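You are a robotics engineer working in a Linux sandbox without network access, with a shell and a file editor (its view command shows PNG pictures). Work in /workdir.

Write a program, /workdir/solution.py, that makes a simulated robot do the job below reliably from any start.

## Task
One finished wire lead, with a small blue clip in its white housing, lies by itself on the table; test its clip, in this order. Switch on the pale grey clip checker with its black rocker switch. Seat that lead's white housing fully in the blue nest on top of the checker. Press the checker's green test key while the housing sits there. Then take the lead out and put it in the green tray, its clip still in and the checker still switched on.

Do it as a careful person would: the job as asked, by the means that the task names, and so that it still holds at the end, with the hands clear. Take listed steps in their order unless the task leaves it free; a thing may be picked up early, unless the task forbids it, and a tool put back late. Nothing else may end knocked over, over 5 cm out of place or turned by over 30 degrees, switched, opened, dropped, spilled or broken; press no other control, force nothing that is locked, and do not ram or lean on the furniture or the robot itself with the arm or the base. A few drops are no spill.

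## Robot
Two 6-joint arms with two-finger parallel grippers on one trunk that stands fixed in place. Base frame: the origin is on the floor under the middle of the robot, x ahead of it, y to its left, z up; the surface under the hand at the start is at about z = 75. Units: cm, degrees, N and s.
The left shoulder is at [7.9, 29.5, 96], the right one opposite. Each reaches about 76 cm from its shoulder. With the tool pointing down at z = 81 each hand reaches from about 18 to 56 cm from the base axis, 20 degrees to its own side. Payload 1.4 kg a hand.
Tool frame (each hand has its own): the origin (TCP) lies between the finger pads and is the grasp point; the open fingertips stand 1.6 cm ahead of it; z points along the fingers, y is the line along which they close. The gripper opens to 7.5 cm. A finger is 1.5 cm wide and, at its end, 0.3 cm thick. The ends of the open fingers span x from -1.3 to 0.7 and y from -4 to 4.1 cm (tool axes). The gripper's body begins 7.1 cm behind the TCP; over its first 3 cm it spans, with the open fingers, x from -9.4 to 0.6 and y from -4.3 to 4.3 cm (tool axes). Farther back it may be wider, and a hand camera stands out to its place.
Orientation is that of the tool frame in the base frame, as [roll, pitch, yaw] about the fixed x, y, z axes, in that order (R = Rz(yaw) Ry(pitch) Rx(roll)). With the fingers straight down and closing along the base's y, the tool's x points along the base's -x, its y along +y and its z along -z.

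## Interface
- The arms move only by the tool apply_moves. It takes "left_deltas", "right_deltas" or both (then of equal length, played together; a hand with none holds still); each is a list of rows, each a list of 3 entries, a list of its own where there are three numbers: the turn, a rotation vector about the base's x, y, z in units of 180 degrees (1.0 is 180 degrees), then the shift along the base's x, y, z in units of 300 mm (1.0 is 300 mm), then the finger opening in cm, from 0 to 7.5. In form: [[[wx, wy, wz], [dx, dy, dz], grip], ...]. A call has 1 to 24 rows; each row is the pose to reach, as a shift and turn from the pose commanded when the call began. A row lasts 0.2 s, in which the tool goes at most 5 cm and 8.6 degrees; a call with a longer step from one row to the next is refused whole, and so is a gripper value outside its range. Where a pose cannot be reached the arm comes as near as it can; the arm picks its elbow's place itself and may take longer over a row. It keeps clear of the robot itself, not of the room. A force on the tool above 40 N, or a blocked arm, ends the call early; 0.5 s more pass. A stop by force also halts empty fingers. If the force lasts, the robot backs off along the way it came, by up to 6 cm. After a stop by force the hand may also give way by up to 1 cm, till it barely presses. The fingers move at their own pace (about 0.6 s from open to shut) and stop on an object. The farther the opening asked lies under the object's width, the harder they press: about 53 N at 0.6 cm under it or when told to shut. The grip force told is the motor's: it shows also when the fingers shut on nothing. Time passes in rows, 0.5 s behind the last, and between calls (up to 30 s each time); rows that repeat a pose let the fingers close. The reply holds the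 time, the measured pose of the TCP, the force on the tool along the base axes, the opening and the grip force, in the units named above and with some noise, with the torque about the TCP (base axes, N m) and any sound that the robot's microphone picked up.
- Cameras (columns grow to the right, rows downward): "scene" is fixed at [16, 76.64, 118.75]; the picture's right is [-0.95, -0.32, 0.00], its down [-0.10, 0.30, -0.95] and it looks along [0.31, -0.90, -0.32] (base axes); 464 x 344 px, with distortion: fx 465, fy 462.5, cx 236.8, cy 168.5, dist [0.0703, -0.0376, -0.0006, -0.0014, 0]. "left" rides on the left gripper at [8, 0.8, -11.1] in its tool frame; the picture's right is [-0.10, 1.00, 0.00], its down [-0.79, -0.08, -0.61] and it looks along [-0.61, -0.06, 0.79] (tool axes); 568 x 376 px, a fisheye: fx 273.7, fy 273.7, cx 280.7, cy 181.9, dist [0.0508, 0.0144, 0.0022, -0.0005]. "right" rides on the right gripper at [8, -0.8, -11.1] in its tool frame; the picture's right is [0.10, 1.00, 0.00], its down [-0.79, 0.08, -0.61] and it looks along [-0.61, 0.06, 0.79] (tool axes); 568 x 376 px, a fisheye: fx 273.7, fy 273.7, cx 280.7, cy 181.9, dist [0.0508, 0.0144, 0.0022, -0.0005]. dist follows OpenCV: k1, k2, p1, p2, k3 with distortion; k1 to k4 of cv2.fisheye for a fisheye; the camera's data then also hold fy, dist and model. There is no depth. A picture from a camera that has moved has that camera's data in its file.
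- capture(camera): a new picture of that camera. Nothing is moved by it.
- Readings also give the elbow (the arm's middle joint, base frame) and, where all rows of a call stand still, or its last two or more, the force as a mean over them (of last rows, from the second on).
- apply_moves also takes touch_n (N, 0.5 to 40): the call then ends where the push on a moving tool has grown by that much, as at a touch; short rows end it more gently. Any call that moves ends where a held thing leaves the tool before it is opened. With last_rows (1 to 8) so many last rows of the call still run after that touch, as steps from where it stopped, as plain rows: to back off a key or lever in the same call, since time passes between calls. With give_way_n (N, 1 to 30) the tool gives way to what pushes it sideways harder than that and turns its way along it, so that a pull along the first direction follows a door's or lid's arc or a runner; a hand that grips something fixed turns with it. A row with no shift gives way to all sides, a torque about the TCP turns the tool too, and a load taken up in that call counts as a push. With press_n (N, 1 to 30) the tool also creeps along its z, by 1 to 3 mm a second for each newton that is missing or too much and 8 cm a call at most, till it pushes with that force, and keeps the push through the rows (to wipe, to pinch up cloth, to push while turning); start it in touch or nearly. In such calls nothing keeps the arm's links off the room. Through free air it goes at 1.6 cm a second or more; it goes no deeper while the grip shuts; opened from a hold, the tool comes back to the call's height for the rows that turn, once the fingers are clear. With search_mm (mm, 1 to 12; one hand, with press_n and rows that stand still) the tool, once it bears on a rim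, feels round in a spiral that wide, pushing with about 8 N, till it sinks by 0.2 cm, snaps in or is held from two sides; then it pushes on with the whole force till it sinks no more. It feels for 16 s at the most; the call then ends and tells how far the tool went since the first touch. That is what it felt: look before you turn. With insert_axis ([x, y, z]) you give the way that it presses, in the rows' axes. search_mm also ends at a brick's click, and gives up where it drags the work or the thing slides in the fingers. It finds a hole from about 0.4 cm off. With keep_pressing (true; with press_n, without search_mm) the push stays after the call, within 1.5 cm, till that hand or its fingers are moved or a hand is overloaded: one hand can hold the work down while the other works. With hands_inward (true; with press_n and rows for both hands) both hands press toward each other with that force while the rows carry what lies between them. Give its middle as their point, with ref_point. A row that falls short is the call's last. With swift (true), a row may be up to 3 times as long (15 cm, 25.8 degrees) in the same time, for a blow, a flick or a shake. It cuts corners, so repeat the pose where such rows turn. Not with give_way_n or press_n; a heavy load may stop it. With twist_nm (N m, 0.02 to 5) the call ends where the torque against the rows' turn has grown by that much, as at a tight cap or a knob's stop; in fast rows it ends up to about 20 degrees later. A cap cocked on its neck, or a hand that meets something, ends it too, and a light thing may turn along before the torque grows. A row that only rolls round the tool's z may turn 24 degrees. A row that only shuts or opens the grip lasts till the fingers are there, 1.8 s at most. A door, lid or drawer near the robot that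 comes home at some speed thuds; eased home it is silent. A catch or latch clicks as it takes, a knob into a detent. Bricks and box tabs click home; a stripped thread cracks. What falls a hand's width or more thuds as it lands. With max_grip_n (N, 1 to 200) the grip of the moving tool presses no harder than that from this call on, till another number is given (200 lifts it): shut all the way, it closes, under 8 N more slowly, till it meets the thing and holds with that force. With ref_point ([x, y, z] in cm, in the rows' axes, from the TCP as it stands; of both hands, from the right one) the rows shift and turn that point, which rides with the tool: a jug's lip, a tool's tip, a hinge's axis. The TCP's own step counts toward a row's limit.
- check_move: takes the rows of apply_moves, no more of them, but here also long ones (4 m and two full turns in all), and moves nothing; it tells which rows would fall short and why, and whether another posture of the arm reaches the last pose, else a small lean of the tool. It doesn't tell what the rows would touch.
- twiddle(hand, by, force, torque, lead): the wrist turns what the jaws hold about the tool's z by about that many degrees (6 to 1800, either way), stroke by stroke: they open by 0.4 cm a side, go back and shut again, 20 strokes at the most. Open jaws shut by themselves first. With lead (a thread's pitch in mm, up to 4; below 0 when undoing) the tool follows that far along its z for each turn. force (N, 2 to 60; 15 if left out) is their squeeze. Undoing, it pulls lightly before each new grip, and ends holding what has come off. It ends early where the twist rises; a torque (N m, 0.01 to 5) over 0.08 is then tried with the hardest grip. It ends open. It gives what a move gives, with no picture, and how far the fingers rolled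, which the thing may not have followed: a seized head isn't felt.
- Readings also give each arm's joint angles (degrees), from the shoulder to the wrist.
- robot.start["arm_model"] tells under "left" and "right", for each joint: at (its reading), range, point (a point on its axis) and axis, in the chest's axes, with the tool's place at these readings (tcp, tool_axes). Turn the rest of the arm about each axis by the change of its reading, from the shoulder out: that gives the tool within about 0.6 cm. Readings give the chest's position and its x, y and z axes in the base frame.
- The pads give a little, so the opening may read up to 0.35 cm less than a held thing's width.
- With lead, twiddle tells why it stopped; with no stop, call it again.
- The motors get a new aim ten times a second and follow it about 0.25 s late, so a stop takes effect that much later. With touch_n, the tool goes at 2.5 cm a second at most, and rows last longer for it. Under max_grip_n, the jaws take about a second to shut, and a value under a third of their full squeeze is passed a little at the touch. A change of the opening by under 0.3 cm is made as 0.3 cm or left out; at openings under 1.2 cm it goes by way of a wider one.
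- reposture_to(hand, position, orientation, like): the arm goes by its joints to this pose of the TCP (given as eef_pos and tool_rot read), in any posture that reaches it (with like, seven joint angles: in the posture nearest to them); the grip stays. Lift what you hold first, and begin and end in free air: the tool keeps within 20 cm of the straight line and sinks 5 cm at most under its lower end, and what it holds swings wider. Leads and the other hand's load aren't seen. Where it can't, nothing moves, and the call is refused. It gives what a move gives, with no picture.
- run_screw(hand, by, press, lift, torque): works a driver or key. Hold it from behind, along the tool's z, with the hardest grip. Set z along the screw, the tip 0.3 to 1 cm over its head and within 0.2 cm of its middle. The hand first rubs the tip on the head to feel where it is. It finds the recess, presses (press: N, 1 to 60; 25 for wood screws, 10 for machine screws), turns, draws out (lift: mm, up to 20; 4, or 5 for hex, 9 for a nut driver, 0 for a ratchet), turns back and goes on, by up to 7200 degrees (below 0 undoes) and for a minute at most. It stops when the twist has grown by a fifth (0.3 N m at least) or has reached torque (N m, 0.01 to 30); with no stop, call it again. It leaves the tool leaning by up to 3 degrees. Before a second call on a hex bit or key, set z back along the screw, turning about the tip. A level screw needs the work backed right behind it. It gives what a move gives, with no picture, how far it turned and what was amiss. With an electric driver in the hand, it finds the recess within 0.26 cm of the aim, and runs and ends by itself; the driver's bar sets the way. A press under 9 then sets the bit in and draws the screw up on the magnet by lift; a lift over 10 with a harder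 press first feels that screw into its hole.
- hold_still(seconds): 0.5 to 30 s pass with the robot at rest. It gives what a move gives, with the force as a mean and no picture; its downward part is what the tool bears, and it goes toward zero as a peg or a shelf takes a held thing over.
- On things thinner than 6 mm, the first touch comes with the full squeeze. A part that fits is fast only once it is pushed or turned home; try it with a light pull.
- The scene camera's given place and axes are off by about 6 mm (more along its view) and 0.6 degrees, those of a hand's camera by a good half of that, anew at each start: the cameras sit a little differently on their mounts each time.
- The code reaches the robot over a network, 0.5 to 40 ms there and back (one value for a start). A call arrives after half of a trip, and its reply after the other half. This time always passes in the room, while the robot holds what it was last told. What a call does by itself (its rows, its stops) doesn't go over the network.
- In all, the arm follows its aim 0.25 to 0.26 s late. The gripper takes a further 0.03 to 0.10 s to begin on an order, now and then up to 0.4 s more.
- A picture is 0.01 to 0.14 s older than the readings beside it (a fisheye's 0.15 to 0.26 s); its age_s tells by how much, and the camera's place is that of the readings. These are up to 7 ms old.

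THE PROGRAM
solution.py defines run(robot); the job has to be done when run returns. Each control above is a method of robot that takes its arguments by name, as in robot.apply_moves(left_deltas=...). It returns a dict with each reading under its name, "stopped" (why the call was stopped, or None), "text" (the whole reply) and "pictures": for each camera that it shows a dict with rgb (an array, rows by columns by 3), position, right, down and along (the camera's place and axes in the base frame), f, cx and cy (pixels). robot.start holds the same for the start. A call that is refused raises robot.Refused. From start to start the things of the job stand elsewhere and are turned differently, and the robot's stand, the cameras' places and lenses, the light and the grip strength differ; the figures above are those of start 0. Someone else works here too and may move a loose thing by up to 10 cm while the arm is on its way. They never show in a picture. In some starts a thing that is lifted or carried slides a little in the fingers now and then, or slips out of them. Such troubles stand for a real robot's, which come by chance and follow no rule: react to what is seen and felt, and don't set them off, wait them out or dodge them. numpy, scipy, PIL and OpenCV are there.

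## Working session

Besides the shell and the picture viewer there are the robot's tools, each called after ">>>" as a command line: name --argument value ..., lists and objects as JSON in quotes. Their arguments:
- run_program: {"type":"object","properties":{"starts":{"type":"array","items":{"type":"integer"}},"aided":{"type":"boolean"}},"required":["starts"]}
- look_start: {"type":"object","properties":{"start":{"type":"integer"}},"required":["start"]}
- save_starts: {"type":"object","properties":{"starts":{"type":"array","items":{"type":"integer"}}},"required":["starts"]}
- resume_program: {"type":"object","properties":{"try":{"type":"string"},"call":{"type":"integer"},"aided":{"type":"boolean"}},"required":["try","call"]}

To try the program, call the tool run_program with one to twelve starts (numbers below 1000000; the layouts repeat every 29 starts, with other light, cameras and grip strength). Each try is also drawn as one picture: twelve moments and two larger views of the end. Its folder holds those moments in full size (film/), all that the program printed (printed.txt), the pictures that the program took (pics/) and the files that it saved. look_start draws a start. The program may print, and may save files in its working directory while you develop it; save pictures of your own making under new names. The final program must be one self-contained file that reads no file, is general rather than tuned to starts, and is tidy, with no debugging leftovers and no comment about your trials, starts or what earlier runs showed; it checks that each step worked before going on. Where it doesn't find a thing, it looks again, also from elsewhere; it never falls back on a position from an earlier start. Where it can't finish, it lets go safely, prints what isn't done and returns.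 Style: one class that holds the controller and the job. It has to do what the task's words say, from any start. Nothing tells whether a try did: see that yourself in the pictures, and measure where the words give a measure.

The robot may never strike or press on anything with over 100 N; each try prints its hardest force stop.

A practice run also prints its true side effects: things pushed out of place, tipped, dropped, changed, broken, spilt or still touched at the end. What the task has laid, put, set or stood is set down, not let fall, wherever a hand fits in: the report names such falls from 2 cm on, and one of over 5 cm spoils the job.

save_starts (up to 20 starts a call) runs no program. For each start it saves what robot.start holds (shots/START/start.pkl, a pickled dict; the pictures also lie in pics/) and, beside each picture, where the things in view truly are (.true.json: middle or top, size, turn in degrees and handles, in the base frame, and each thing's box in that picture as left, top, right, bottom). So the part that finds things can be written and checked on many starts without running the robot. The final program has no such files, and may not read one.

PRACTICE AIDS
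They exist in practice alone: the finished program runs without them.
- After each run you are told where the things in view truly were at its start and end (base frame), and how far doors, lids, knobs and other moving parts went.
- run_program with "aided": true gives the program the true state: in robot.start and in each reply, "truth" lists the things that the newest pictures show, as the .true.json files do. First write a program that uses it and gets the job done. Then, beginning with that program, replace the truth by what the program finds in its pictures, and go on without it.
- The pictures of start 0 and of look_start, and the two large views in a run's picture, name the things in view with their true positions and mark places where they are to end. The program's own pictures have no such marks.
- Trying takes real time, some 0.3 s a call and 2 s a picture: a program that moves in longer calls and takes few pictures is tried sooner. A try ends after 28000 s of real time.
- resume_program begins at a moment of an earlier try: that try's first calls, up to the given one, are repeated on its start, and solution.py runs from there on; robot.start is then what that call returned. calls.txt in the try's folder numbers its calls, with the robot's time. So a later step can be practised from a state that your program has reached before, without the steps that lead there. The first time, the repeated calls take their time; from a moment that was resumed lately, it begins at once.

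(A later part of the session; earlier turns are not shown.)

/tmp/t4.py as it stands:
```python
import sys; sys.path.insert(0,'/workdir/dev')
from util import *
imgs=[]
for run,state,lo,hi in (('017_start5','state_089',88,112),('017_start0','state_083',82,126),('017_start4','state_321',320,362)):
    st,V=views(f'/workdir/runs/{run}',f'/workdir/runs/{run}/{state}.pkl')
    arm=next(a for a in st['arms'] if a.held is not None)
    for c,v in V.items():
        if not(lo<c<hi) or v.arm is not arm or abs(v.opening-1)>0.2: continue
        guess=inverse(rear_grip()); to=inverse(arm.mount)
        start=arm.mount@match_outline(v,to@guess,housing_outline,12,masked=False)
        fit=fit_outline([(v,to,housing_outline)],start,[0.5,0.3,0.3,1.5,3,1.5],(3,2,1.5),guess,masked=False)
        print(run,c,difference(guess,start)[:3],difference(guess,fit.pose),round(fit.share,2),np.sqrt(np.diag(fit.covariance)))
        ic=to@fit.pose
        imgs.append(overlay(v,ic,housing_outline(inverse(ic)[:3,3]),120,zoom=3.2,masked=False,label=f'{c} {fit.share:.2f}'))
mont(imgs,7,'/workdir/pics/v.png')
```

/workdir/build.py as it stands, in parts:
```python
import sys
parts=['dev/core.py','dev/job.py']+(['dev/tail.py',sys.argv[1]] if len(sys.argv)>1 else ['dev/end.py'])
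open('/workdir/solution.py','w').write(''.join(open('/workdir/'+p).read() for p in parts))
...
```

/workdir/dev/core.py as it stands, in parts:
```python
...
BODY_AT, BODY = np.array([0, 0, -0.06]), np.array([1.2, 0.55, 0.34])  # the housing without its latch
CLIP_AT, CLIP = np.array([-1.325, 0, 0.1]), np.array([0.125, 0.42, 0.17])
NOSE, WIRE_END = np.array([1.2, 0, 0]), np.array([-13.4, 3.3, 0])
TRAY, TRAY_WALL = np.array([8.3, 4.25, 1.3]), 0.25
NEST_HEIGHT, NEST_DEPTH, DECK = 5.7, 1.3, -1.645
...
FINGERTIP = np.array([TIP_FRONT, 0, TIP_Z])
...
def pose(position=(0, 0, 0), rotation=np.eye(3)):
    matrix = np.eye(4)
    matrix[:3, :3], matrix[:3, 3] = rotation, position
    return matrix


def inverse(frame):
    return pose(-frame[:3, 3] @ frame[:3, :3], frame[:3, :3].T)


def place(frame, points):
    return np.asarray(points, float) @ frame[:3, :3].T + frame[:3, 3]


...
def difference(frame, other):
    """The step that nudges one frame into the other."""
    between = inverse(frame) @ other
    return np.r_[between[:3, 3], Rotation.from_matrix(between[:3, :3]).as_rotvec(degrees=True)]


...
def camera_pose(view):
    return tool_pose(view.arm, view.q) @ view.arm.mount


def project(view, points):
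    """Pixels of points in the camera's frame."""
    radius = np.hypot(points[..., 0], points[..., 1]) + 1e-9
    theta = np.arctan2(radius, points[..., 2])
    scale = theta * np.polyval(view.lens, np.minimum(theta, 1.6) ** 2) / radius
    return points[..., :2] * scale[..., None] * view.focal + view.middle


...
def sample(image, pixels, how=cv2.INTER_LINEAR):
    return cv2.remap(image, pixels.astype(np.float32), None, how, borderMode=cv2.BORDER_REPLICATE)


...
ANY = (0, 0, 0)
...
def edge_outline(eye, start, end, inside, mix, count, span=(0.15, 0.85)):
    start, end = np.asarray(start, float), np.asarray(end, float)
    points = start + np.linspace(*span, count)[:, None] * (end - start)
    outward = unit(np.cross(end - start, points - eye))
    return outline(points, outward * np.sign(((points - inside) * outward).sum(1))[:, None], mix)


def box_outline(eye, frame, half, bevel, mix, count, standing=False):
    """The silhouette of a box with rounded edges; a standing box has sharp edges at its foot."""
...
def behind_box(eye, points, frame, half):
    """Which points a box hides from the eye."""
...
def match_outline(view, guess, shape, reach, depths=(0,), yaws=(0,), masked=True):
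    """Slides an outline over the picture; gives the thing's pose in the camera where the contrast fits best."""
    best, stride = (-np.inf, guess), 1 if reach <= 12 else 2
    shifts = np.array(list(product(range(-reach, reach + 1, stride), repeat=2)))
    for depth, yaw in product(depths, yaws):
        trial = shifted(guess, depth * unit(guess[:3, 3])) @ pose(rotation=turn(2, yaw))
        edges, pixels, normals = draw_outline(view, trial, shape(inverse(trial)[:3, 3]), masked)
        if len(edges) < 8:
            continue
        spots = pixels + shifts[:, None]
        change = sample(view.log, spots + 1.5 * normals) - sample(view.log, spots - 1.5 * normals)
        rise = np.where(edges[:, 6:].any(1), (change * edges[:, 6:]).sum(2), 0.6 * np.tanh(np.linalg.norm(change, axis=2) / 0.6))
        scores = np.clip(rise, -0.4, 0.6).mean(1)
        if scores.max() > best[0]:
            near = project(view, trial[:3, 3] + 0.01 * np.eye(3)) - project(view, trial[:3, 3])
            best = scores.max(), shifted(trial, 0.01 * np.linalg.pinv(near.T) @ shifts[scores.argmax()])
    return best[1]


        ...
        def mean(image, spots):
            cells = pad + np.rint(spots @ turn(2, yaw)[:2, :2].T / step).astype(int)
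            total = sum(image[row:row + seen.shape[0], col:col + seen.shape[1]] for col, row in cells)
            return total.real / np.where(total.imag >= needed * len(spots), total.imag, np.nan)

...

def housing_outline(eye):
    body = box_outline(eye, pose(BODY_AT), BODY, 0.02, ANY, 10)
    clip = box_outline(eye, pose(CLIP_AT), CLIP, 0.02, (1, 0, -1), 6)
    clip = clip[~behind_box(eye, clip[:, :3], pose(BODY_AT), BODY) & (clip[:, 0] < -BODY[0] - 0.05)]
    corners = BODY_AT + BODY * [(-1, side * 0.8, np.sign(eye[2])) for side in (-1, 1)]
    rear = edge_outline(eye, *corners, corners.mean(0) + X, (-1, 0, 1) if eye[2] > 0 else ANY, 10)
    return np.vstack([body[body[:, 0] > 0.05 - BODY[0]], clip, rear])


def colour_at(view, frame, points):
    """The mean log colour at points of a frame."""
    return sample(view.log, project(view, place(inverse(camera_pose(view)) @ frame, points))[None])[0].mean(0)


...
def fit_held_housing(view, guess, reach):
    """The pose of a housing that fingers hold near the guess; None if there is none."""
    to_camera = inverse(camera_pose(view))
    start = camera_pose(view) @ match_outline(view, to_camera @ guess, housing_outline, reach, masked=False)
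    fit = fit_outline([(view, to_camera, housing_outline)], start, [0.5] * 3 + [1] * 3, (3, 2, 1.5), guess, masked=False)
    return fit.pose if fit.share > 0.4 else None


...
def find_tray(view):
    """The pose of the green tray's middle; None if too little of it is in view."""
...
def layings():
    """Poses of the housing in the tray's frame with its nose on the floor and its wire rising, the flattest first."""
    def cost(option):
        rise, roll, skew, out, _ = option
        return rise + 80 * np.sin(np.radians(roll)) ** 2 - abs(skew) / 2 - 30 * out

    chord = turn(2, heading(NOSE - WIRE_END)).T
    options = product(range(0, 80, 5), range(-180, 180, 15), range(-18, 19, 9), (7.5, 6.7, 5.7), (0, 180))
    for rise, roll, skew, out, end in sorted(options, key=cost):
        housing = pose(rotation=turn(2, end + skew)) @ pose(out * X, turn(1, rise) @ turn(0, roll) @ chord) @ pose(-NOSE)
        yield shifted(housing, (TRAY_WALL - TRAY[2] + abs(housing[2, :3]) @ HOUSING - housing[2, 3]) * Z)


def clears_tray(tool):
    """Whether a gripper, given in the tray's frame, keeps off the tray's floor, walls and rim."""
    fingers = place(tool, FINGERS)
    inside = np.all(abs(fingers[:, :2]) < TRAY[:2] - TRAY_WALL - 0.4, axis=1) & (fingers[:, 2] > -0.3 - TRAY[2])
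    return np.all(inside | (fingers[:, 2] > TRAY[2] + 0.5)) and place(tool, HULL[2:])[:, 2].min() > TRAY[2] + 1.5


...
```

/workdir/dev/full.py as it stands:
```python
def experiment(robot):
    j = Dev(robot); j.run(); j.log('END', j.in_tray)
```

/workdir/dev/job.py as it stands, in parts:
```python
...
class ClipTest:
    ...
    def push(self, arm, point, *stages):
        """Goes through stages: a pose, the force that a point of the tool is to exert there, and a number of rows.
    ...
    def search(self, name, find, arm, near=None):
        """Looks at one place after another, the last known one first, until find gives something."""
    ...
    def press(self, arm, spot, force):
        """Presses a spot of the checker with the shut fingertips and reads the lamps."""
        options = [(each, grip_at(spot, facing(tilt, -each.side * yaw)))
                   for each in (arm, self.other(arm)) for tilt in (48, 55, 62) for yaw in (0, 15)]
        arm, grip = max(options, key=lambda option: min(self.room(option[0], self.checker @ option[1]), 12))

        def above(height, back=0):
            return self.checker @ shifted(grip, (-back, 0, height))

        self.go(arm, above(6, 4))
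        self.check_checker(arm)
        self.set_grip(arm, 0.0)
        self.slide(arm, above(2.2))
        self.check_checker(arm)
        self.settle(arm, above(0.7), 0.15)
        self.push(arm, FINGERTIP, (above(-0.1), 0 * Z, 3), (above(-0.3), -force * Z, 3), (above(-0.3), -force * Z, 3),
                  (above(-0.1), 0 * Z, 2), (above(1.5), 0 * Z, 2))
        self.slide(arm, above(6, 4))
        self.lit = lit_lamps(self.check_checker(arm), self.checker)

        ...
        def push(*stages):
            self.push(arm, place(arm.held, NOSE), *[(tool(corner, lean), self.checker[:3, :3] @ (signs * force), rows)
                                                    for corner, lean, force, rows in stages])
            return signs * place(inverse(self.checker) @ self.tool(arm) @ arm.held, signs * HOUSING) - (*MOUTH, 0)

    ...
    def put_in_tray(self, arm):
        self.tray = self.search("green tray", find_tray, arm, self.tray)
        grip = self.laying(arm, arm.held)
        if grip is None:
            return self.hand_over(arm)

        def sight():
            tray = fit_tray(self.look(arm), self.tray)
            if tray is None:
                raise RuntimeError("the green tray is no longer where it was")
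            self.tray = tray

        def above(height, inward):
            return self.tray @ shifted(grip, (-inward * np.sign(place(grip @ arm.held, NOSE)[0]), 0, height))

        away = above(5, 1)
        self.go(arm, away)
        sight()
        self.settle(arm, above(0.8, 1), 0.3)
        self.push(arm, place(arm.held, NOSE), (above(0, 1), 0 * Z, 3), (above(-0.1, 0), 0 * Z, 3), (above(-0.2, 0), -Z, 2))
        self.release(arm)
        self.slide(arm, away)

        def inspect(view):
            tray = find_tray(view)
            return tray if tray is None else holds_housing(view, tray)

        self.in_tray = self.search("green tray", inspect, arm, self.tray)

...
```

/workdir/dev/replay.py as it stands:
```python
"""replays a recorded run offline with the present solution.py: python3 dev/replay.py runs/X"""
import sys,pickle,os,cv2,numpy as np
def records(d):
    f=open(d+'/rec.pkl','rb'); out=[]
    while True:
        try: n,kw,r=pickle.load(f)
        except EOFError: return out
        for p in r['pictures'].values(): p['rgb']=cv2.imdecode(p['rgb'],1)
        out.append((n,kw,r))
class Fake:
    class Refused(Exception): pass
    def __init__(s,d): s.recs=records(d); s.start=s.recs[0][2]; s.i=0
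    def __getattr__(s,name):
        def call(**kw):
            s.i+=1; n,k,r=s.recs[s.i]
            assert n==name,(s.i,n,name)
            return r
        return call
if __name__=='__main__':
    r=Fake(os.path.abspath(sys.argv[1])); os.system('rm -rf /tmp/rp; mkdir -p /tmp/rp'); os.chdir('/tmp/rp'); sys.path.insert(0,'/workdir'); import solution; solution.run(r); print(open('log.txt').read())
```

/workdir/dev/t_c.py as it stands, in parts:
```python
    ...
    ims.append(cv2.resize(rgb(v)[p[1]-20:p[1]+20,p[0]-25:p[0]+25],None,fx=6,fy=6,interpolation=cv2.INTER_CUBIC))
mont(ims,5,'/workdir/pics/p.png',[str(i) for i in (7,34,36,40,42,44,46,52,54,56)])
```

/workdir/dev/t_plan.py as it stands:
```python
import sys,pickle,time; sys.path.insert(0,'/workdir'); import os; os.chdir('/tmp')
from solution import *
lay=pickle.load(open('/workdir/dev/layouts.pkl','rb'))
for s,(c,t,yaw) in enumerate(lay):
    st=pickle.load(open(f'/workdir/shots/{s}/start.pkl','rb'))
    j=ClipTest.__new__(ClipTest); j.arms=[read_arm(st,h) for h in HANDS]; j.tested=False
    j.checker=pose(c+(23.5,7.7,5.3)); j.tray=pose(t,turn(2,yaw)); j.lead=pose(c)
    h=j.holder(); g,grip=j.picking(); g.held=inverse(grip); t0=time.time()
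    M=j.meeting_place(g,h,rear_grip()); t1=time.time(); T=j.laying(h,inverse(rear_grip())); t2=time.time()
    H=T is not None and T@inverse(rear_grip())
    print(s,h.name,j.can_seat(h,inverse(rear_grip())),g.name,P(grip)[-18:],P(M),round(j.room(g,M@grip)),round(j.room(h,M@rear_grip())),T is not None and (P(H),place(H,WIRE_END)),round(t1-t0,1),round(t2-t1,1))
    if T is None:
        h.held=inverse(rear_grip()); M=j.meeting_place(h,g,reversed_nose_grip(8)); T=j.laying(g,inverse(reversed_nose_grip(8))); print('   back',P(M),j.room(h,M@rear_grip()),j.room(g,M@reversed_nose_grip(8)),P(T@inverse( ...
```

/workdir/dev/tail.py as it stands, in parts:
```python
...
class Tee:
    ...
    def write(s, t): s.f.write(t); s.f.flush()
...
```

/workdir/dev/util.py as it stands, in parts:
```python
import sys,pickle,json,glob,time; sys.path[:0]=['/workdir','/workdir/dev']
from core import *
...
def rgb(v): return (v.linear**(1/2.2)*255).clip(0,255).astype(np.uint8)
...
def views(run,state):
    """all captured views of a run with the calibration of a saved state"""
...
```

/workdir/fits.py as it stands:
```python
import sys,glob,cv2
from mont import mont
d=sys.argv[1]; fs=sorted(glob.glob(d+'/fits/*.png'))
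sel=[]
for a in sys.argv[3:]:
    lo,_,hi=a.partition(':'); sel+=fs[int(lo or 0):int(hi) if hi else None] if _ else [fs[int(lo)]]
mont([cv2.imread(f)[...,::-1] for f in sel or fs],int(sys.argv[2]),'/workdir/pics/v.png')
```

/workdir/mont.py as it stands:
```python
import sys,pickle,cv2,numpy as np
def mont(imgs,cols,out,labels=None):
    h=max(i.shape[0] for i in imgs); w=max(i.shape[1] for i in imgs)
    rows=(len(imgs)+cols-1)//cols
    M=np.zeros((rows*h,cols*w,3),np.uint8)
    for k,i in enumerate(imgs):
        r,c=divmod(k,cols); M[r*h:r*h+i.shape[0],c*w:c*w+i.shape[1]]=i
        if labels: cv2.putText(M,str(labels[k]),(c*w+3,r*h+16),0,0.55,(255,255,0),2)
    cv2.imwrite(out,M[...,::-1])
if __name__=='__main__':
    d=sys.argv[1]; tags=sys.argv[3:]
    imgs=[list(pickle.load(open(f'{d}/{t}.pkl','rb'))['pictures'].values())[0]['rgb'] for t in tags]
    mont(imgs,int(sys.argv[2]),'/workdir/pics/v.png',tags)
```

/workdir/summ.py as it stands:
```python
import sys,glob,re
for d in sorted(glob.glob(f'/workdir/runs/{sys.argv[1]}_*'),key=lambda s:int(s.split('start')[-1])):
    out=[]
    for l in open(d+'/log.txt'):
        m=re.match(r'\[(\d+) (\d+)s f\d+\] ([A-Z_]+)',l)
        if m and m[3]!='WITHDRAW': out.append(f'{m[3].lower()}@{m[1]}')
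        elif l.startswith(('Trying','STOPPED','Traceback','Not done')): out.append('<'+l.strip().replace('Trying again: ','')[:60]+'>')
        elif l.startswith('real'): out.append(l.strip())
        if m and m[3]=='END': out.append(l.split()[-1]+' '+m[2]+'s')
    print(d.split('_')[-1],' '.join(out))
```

```bash
cd /workdir; python3 summ.py 018; cat > endpics.py <<'E'
"""endpics.py RUNNO: crop of the tray in the last captured picture of each start"""
import sys,glob; sys.path.insert(0,'/workdir/dev')
from util import *
imgs=[]
for d in sorted(glob.glob(f'/workdir/runs/{sys.argv[1]}_*'),key=lambda s:int(s.split('start')[-1])):
    st,V=views(d,sorted(glob.glob(d+'/state_*'))[-1]); v=V[max(V)]; t=find_tray(v)
    if t is None: t=st['tray']
    g=np.stack(np.meshgrid(np.arange(-11,11,.05),np.arange(7,-7,-.05),[0.]),-1)[:,:,0]
    px=project(v,place(inverse(camera_pose(v))@t,g)); o=sample(rgb(v),px,cv2.INTER_CUBIC); cv2.putText(o,d.split('_')[-1],(3,16),0,0.55,(255,255,0),2); imgs.append(o)
mont(imgs,4,'/workdir/pics/p.png')
E
python3 endpics.py 018
```

```text
start1 survey@36 switch_on@45 pick_up@58 <the fingers missed the housing> hand_over@84 seat@95 test@105 take_out@116 put_in_tray@128 end@129 True 245s real time 531
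start3 survey@36 switch_on@45 pick_up@72 hand_over@84 seat@96 test@107 take_out@118 hand_over@135 put_in_tray@135 put_in_tray@147 end@148 True 281s real time 612
start6 survey@36 switch_on@46 pick_up@58 hand_over@70 seat@81 test@91 take_out@102 put_in_tray@112 end@113 True 226s real time 469
start7 survey@34 switch_on@43 pick_up@55 hand_over@67 seat@78 test@88 take_out@98 put_in_tray@108 end@109 True 212s real time 461
start8 survey@40 switch_on@49 pick_up@61 <the fingers missed the housing> hand_over@98 seat@110 test@119 take_out@131 put_in_tray@141 end@142 True 257s real time 560
start9 survey@36 switch_on@45 pick_up@57 hand_over@76 seat@87 test@96 take_out@107 put_in_tray@117 end@118 True 228s real time 485
start10 survey@37 switch_on@49 pick_up@66 hand_over@79 seat@91 test@101 take_out@112 put_in_tray@122 end@123 True 217s real time 488
start11 survey@33 switch_on@49 pick_up@61 hand_over@73 seat@87 test@97 take_out@108 put_in_tray@118 end@119 True 214s real time 487
start12 survey@33 switch_on@42 pick_up@54 hand_over@67 seat@82 test@91 take_out@108 put_in_tray@118 end@119 True 217s real time 469
start13 survey@35 switch_on@46 pick_up@58 hand_over@73 seat@84 test@93 take_out@104 put_in_tray@114 end@115 True 217s real time 476
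```

View /workdir/pics/p.png

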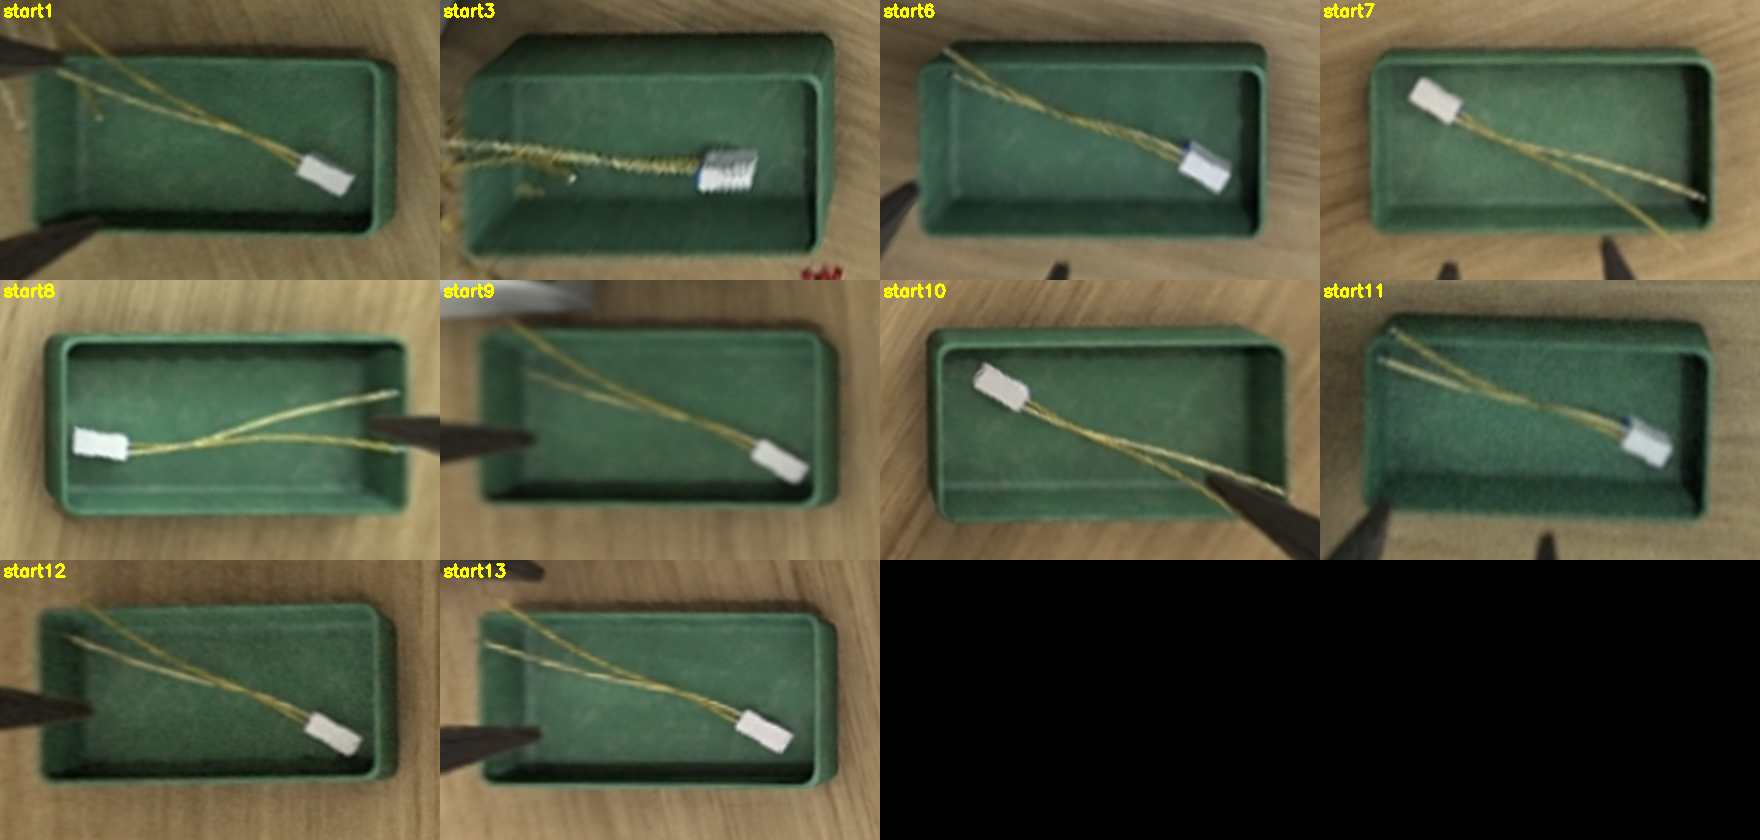

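```bash
cd /workdir && for s in 1 8; do sed -n '/PICK_UP/,/HAND_OVER/p' runs/018_start$s/log.txt | cut -c1-150; done; grep -h "PUT_IN" runs/018_*/log.txt | cut -c1-120; for d in runs/018_*; do echo $d $(sed -n '/HAND_OVER/,/SEAT/p' $d/log.txt | grep pushed | cut -d'[' -f3 | head -3); done; python3 fits.py runs/018_start1 6 27:33; cp pics/v.png pics/p1.png;  python3 fits.py runs/018_start8 6 29:35; python3 -c "
import cv2,numpy as np
cv2.imwrite('pics/v.png',np.vstack([cv2.imread('pics/p1.png'),cv2.imread('pics/v.png')]))"
```

```text
[58 127s f25] PICK_UP {'power'} ([34.0, -13.0, 83.3], -90.0, 89, None)
[58 127s f25]   meeting_place [42.  0. 91.] [ 20.  70. -60.]
[63 141s f26]   held [-1.2   0.99 -0.31  0.01  0.09 -0.52] ([41.9, -0.4, 90.8], -170.0, 20, None)
[65 142s f27]   held [-1.18 -1.19 -0.54  0.1   0.06  0.27] ([41.9, -0.4, 90.8], -170.0, 20, None)
[66 144s f27]   settled [-0.06  0.04 -0.06]
Trying again: the fingers missed the housing
[70 150s f27] WITHDRAW {'power'} ([42.4, -4.7, 92.9], -169.0, 20, None)
[70 150s f27]   meeting_place [42.  0. 91.] [ 20.  70. -60.]
[75 164s f28]   held [ 0.14  0.02  0.3  -0.32 -0.18 -1.14] ([41.7, -0.6, 90.8], -170.0, 20, None)
[77 166s f29]   held [-0.01 -0.04  0.22  0.01 -0.12 -0.25] ([41.7, -0.6, 90.8], -170.0, 20, None)
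[81 169s f29]   settled [ 0.01  0.04 -0.03]
[82 171s f29]   grasped left 0.96 [-0.33  0.    0.21] ([41.7, -0.6, 90.8], -170.0, 20, None)
[84 174s f29] HAND_OVER {'power'} ([41.7, -0.6, 90.8], -170.0, 20, None)
[61 133s f30] PICK_UP {'power'} ([39.1, -3.1, 83.0], -89.0, 90, None)
[61 133s f30]   meeting_place [42.  0. 91.] [ 20.  70. -60.]
[66 147s f31]   held [-1.25  0.73  0.12 -0.17  0.17 -0.71] ([41.6, 1.1, 90.6], -167.0, 20, None)
[68 148s f32]   held [ 0.12  0.98 -0.09 -0.01  0.01 -0.43] ([41.6, 1.1, 90.6], -167.0, 20, None)
[76 155s f32]   settled [-0.14  0.05 -0.17]
Trying again: the fingers missed the housing
[80 161s f32] WITHDRAW {'power'} ([42.3, -3.3, 92.6], -168.0, 20, None)
[80 161s f32]   meeting_place [42.  0. 91.] [ 20.  70. -60.]
[85 175s f33]   held [ 0.14 -0.3   0.7   0.25  0.15  0.2 ] ([41.7, 0.9, 90.8], -168.0, 19, None)
[87 177s f34]   held [-0.08  0.05  0.05  0.37 -0.02  0.43] ([41.7, 0.9, 90.7], -168.0, 19, None)
[95 183s f34]   settled [0.06 0.08 0.02]
[96 184s f34]   grasped left 0.97 [-0.38  0.    0.19] ([41.7, 0.9, 90.7], -168.0, 19, None)
[98 188s f34] HAND_OVER {'power'} ([41.7, 0.9, 90.7], -168.0, 19, None)
[128 242s f41] PUT_IN_TRAY {'power', 'pass'} ([52.0, 14.4, 76.0], -143.0, 82, None)
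[122 214s f44] PUT_IN_TRAY {'pass', 'power'} ([42.5, 15.3, 76.0], -86.0, 83, None)
[118 211s f38] PUT_IN_TRAY {'power', 'pass'} ([51.9, 20.1, 76.0], 149.0, 81, None)
[118 214s f39] PUT_IN_TRAY {'power', 'pass'} ([42.6, 14.7, 76.0], -121.0, 82, None)
[114 213s f42] PUT_IN_TRAY {'power', 'pass'} ([40.8, 9.2, 76.0], -134.0, 85, None)
[135 251s f41] PUT_IN_TRAY {'pass', 'power'} ([36.8, 0.2, 100.5], -7.0, 39, None)
[147 277s f44] PUT_IN_TRAY {'pass', 'power'} ([68.6, 14.3, 76.0], 14.0, 82, None)
[112 223s f39] PUT_IN_TRAY {'pass', 'power'} ([38.8, 17.2, 75.9], 161.0, 86, None)
[108 209s f39] PUT_IN_TRAY {'pass', 'power'} ([34.0, 10.6, 76.0], -50.0, 82, None)
[141 254s f46] PUT_IN_TRAY {'power', 'pass'} ([44.1, 15.1, 76.1], -83.0, 75, None)
[117 225s f40] PUT_IN_TRAY {'power', 'pass'} ([47.2, 11.5, 75.9], -126.0, 84, None)
runs/018_start1 0.36 -0.24 -0.11] 0.24 0.09 -1.29] 0.23 -0.1 -1.23]
runs/018_start10 0.4 -0.32 -0.11] 0.36 0.32 -1.3 ] 0.3 0.15 -1.25]
runs/018_start11 0.33 -0.29 -0.07] 0.41 0.37 -1.22] 0.38 0.18 -1.24]
runs/018_start12 0.39 -0.23 -0.15] 0.23 0.14 -1.24] 0.16 -0.19 -1.27]
runs/018_start13 0.43 -0.19 -0.16] 0.28 0.12 -1.34] 0.27 -0.13 -1.18]
runs/018_start3 0.33 0.24 -0.18] 0.27 -0.13 -1.3 ] 0.24 0.07 -1.24]
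runs/018_start6 0.38 -0.18 -0.13] 0.29 0.21 -1.25] 0.26 0. -1.29]
runs/018_start7 0.35 -0.26 -0.14] 0.26 0.14 -1.28] 0.18 -0.18 -1.19]
runs/018_start8 0.34 -0.34 0.02] 0.22 0.14 -0.99] 0.29 -0.01 -1.17]
runs/018_start9 0.35 -0.25 -0.12] 0.21 0.15 -1.23] 0.12 -0.14 -1.27]
```

View /workdir/pics/v.png

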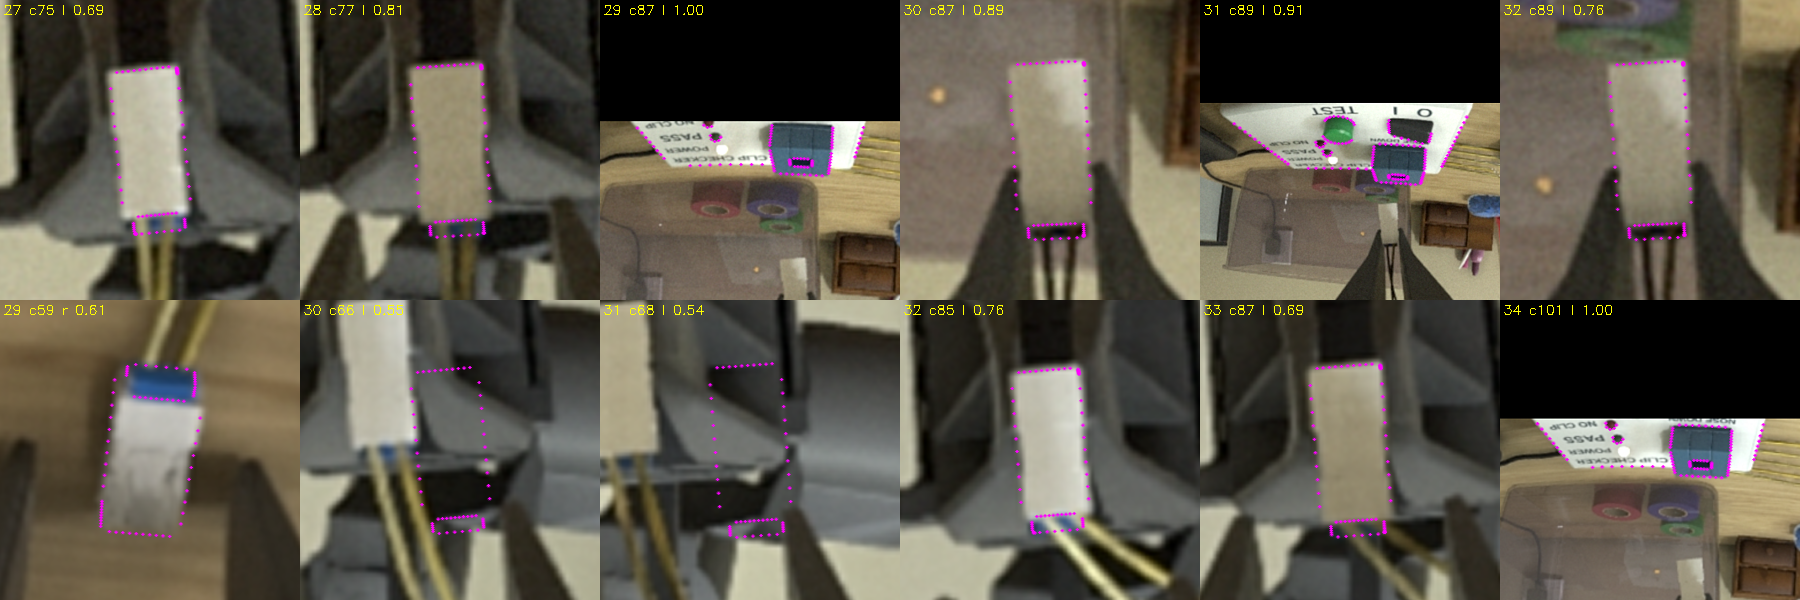

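```bash
cd /workdir
python3 - <<'E'
s=open('dev/core.py').read()
s=s.replace('''        rise = np.where(edges[:, 6:].any(1), (change * edges[:, 6:]).sum(2), 0.6 * np.tanh(np.linalg.norm(change, axis=2) / 0.6))
''','''        either = np.tanh(np.linalg.norm(change, axis=2) / 0.6) * np.where(change.sum(2) < 0, 0.6, 0.4)
        rise = np.where(edges[:, 6:].any(1), (change * edges[:, 6:]).sum(2), either)
''')
a=s.index('def housing_outline'); b=s.index('def colour_at')
s=s[:a]+'''def housing_outline(eye):
    """The housing's silhouette and its rear edge; from the latch's side also the clip, which the wires hide below."""
    body = box_outline(eye, pose(BODY_AT), BODY, 0.02, ANY, 10)
    corners = BODY_AT + BODY * [(-1, side * 0.8, np.sign(eye[2])) for side in (-1, 1)]
    rear = edge_outline(eye, *corners, corners.mean(0) + X, (-1, 0, 1) if eye[2] > 0 else ANY, 10)
    clip = box_outline(eye, pose(CLIP_AT), CLIP, 0.02, (1, 0, -1), 6)
    clip = clip[~behind_box(eye, clip[:, :3], pose(BODY_AT), BODY) & (clip[:, 0] < -BODY[0] - 0.05) & (eye[2] > 0)]
    return np.vstack([body[body[:, 0] > 0.05 - BODY[0]], rear, clip])


'''+s[b:]
s=s.replace("np.array([-13.4, 3.3, 0])","np.array([-13.8, 1.4, 0])")
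s=s.replace("TRAY, TRAY_WALL = np.array([8.3, 4.25, 1.3]), 0.25","TRAY, TRAY_WALL, TRAY_FLOOR = np.array([8.3, 4.25, 1.3]), 0.25, -0.9")
s=s.replace("(TRAY_WALL - TRAY[2] + abs(housing","(TRAY_FLOOR + abs(housing")
s=s.replace("(fingers[:, 2] > -0.3 - TRAY[2])","(fingers[:, 2] > TRAY_FLOOR - 0.15)")
s=s.replace("range(-18, 19, 9), (7.5, 6.7, 5.7)","range(-14, 15, 7), (7.65, 6.8, 5.8)")
open('dev/core.py','w').write(s)
s=open('dev/job.py').read()
s=s.replace("(above(0, 1), 0 * Z, 3), (above(-0.1, 0), 0 * Z, 3), (above(-0.2, 0), -Z, 2))","(above(0.5, 1), 0 * Z, 1), (above(0.4, 0), 0 * Z, 4), (above(-0.1, 0), -Z / 2, 3))")
s=s.replace('''(above(-0.3), -force * Z, 3),
                  (above(-0.1), 0 * Z, 2), (above(1.5), 0 * Z, 2))
''','''(above(-0.3), -force * Z, 2))
        self.push(arm, FINGERTIP, (above(-0.1), 0 * Z, 2), (above(1.5), 0 * Z, 2))
''')
open('dev/job.py','w').write(s)
E
python3 build.py dev/full.py; cat > /tmp/t8.py <<'E'
import sys; sys.path.insert(0,'/workdir/dev')
from util import *
import core,re
F=[]; _f=core.fit_outline
def f(*a,**k):
    r=_f(*a,**k); F.append(r); return r
core.fit_outline=f
for d in sorted(glob.glob('/workdir/runs/018_*')):
    log=open(d+'/log.txt').read(); n=int(re.search(r'\[(\d+) \d+s f\d+\] PICK_UP',log)[1])
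    st,V=views(d,f'{d}/state_{n:03d}.pkl'); g=next(a for a in st['arms'] if a.held is not None)
    cs=[c for c in V if c>n][:2]
    for c in cs:
        v=V[c]; guess=v.tools[g.name]@g.held; h=fit_held_housing(v,guess,24); print(d[-8:],c,h is not None and difference(guess,h),round(F[-1].share,2))
E
python3 /tmp/t8.py; python3 /tmp/t4.py | cut -c1-100 | tail -n 20;python3 dev/t_plan.py | cut -c75-200 | head -9
```

```text
8_start1 63 [ 0.08 -0.12  0.19  0.38  0.1  -0.32] 0.9
8_start1 65 [ 0.02 -0.06  0.32  0.68  0.09 -0.76] 0.84
_start10 71 [ 0.11 -0.4   0.24  0.5   0.09 -0.84] 0.9
_start10 73 [ 0.09 -0.44  0.51  0.68  0.03 -0.54] 0.9
_start11 66 [-0.09 -0.15  0.38  0.31  0.06 -0.38] 0.88
_start11 68 [-0.09 -0.2   0.41  0.07 -0.01 -0.63] 0.84
_start12 60 [-0.14  0.12  0.54  0.34  0.07 -1.05] 0.92
_start12 62 [-0.2   0.17  0.45 -0.03  0.03 -0.64] 0.82
_start13 63 [ 0.12 -0.03  0.32  0.64  0.11 -0.18] 0.88
_start13 65 [ 0.03 -0.01  0.55  0.29  0.01  0.02] 0.86
8_start3 77 [-0.32 -0.14  0.47 -0.31  0.01 -0.28] 0.88
8_start3 79 [-0.3  -0.07  0.55  0.1  -0.03  0.16] 0.86
8_start6 63 [ 0.11 -0.22  0.56  0.54  0.08 -0.93] 0.86
8_start6 65 [ 0.   -0.23  0.57  0.41  0.05 -0.35] 0.88
8_start7 60 [-0.02 -0.04  0.51  0.34  0.05 -0.53] 0.9
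8_start7 62 [-0.06 -0.06  0.5   0.53  0.06 -0.38] 0.88
8_start8 66 [-0.03 -0.34  0.37  0.57  0.03  0.22] 0.84
8_start8 68 [-0.01 -0.32  0.39  0.7   0.07 -0.52] 0.88
8_start9 63 [-0.2   0.1   0.27 -0.01  0.06 -0.4 ] 0.88
8_start9 65 [-0.23  0.07  0.27  0.28  0.07 -0.65] 0.88
017_start5 89 [-0.05  0.06 -0.  ] [-0.03  0.04  0.04 -0.64  0.19  2.47] 0.9 [0.02 0.01 0.07 1.09 2.7
017_start5 92 [-0.05  0.06 -0.  ] [-0.04  0.04  0.11 -0.27  0.78 -0.03] 0.92 [0.01 0.01 0.07 1.09 2.
017_start5 94 [-0.05  0.06 -0.  ] [-0.04  0.04  0.12 -0.32  0.46  0.17] 0.92 [0.02 0.01 0.07 1.07 2.
017_start5 101 [-0.05  0.    0.  ] [-0.05  0.04  0.11 -0.19  0.39  0.52] 0.92 [0.02 0.01 0.07 1.08 2
017_start5 103 [-0.05  0.06 -0.  ] [-0.05  0.04  0.12 -0.22  0.44  0.14] 0.92 [0.02 0.01 0.07 1.07 2
017_start5 110 [-0.05  0.06 -0.  ] [-0.04  0.04  0.09 -0.26  0.38  0.37] 0.92 [0.02 0.01 0.07 1.07 2
017_start0 83 [0. 0. 0.] [-0.   -0.02  0.06  0.09  0.09 -0.22] 0.9 [0.02 0.01 0.07 1.05 2.89 0.46]
017_start0 86 [0. 0. 0.] [-0.   -0.01  0.04  0.15  0.32 -0.17] 0.9 [0.02 0.01 0.07 1.06 2.9  0.46]
017_start0 88 [0. 0. 0.] [-0.   -0.01  0.02 -0.01  0.37 -0.32] 0.9 [0.02 0.01 0.07 1.04 2.9  0.46]
017_start0 121 [ 0.1   0.01 -0.  ] [ 0.1   0.02  0.33  0.48  0.11 -0.27] 0.88 [0.02 0.01 0.08 1.08 2
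017_start0 123 [ 0.05  0.   -0.  ] [ 0.1  -0.    0.25  0.28  0.38  0.44] 0.76 [0.02 0.01 0.08 1.14 2
017_start0 125 [0.05 0.06 0.  ] [0.1  0.01 0.31 0.33 0.03 0.03] 0.86 [0.02 0.01 0.07 1.09 2.91 0.52]
017_start4 321 [ 0.06 -0.05 -0.  ] [ 0.05 -0.03 -0.07  0.28  0.63 -0.34] 0.9 [0.02 0.01 0.06 1.01 2.
017_start4 324 [ 0.06 -0.05 -0.  ] [ 0.06 -0.03 -0.11  0.07  0.76 -0.05] 0.94 [0.02 0.01 0.06 1.02 2
017_start4 326 [ 0.06 -0.05 -0.  ] [ 0.06 -0.04 -0.09  0.25  0.37 -0.49] 0.94 [0.02 0.01 0.06 1.02 2
017_start4 353 [ 0.21  0.02 -0.  ] [ 0.25 -0.02  0.34  0.68  0.56 -0.2 ] 0.9 [0.02 0.01 0.07 1.03 2.
017_start4 355 [ 0.21  0.02 -0.  ] [ 0.25 -0.02  0.34  0.7   0.57 -0.15] 0.9 [0.02 0.01 0.07 1.02 2.
017_start4 357 [ 0.26  0.02 -0.  ] [ 0.25 -0.02  0.35  0.68  0.51 -0.1 ] 0.9 [0.02 0.01 0.07 1.02 2.
017_start4 359 [ 0.21  0.02 -0.  ] [ 0.25 -0.02  0.38  0.55  0.34 -0.27] 0.92 [0.02 0.01 0.07 1.03 2
017_start4 361 [ 0.21  0.02 -0.  ] [ 0.25 -0.02  0.38  0.33  0.02 -0.22] 0.84 [0.02 0.01 0.07 1.05 2
('[-6.63  1.54  0.26] [174.7  44.8 158.5]', array([ 2.91, -0.73, 10.07])) 0.7 0.1
('[ 6.5  -1.51  0.14] [176.3  34.8 -20.5]', array([-4.55,  1.13,  8.1 ])) 0.7 0.1
('[-6.41 -0.9  -0.29] [ 179.1   10.  -178.4]', array([7.13, 0.88, 2.12])) 0.7 0.0
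False 0.8 1.2Traceback (most recent call last):
  File "/workdir/dev/t_plan.py", line 13, in <module>
    h.held=inverse(rear_grip()); M=j.meeting_place(h,g,reversed_nose_grip(8)); T=j.laying(g,inverse(reversed_nose_grip(8))); print('   back',P(M),j.room(h,M@rear_grip()),j.room(g,M@reversed_nose_grip(8)),P(T@inverse(reversed_nose_grip(8))))
                                                                                                                                                                                                              ~^~~~~~~~~~~~~~~~~~~~~~~~~~~~~~~
ValueError: matmul: Input operand 0 does not have enough dimensions (has 0, gufunc core with signature (n?,k),(k,m?)->(n?,m?) requires 1)
```

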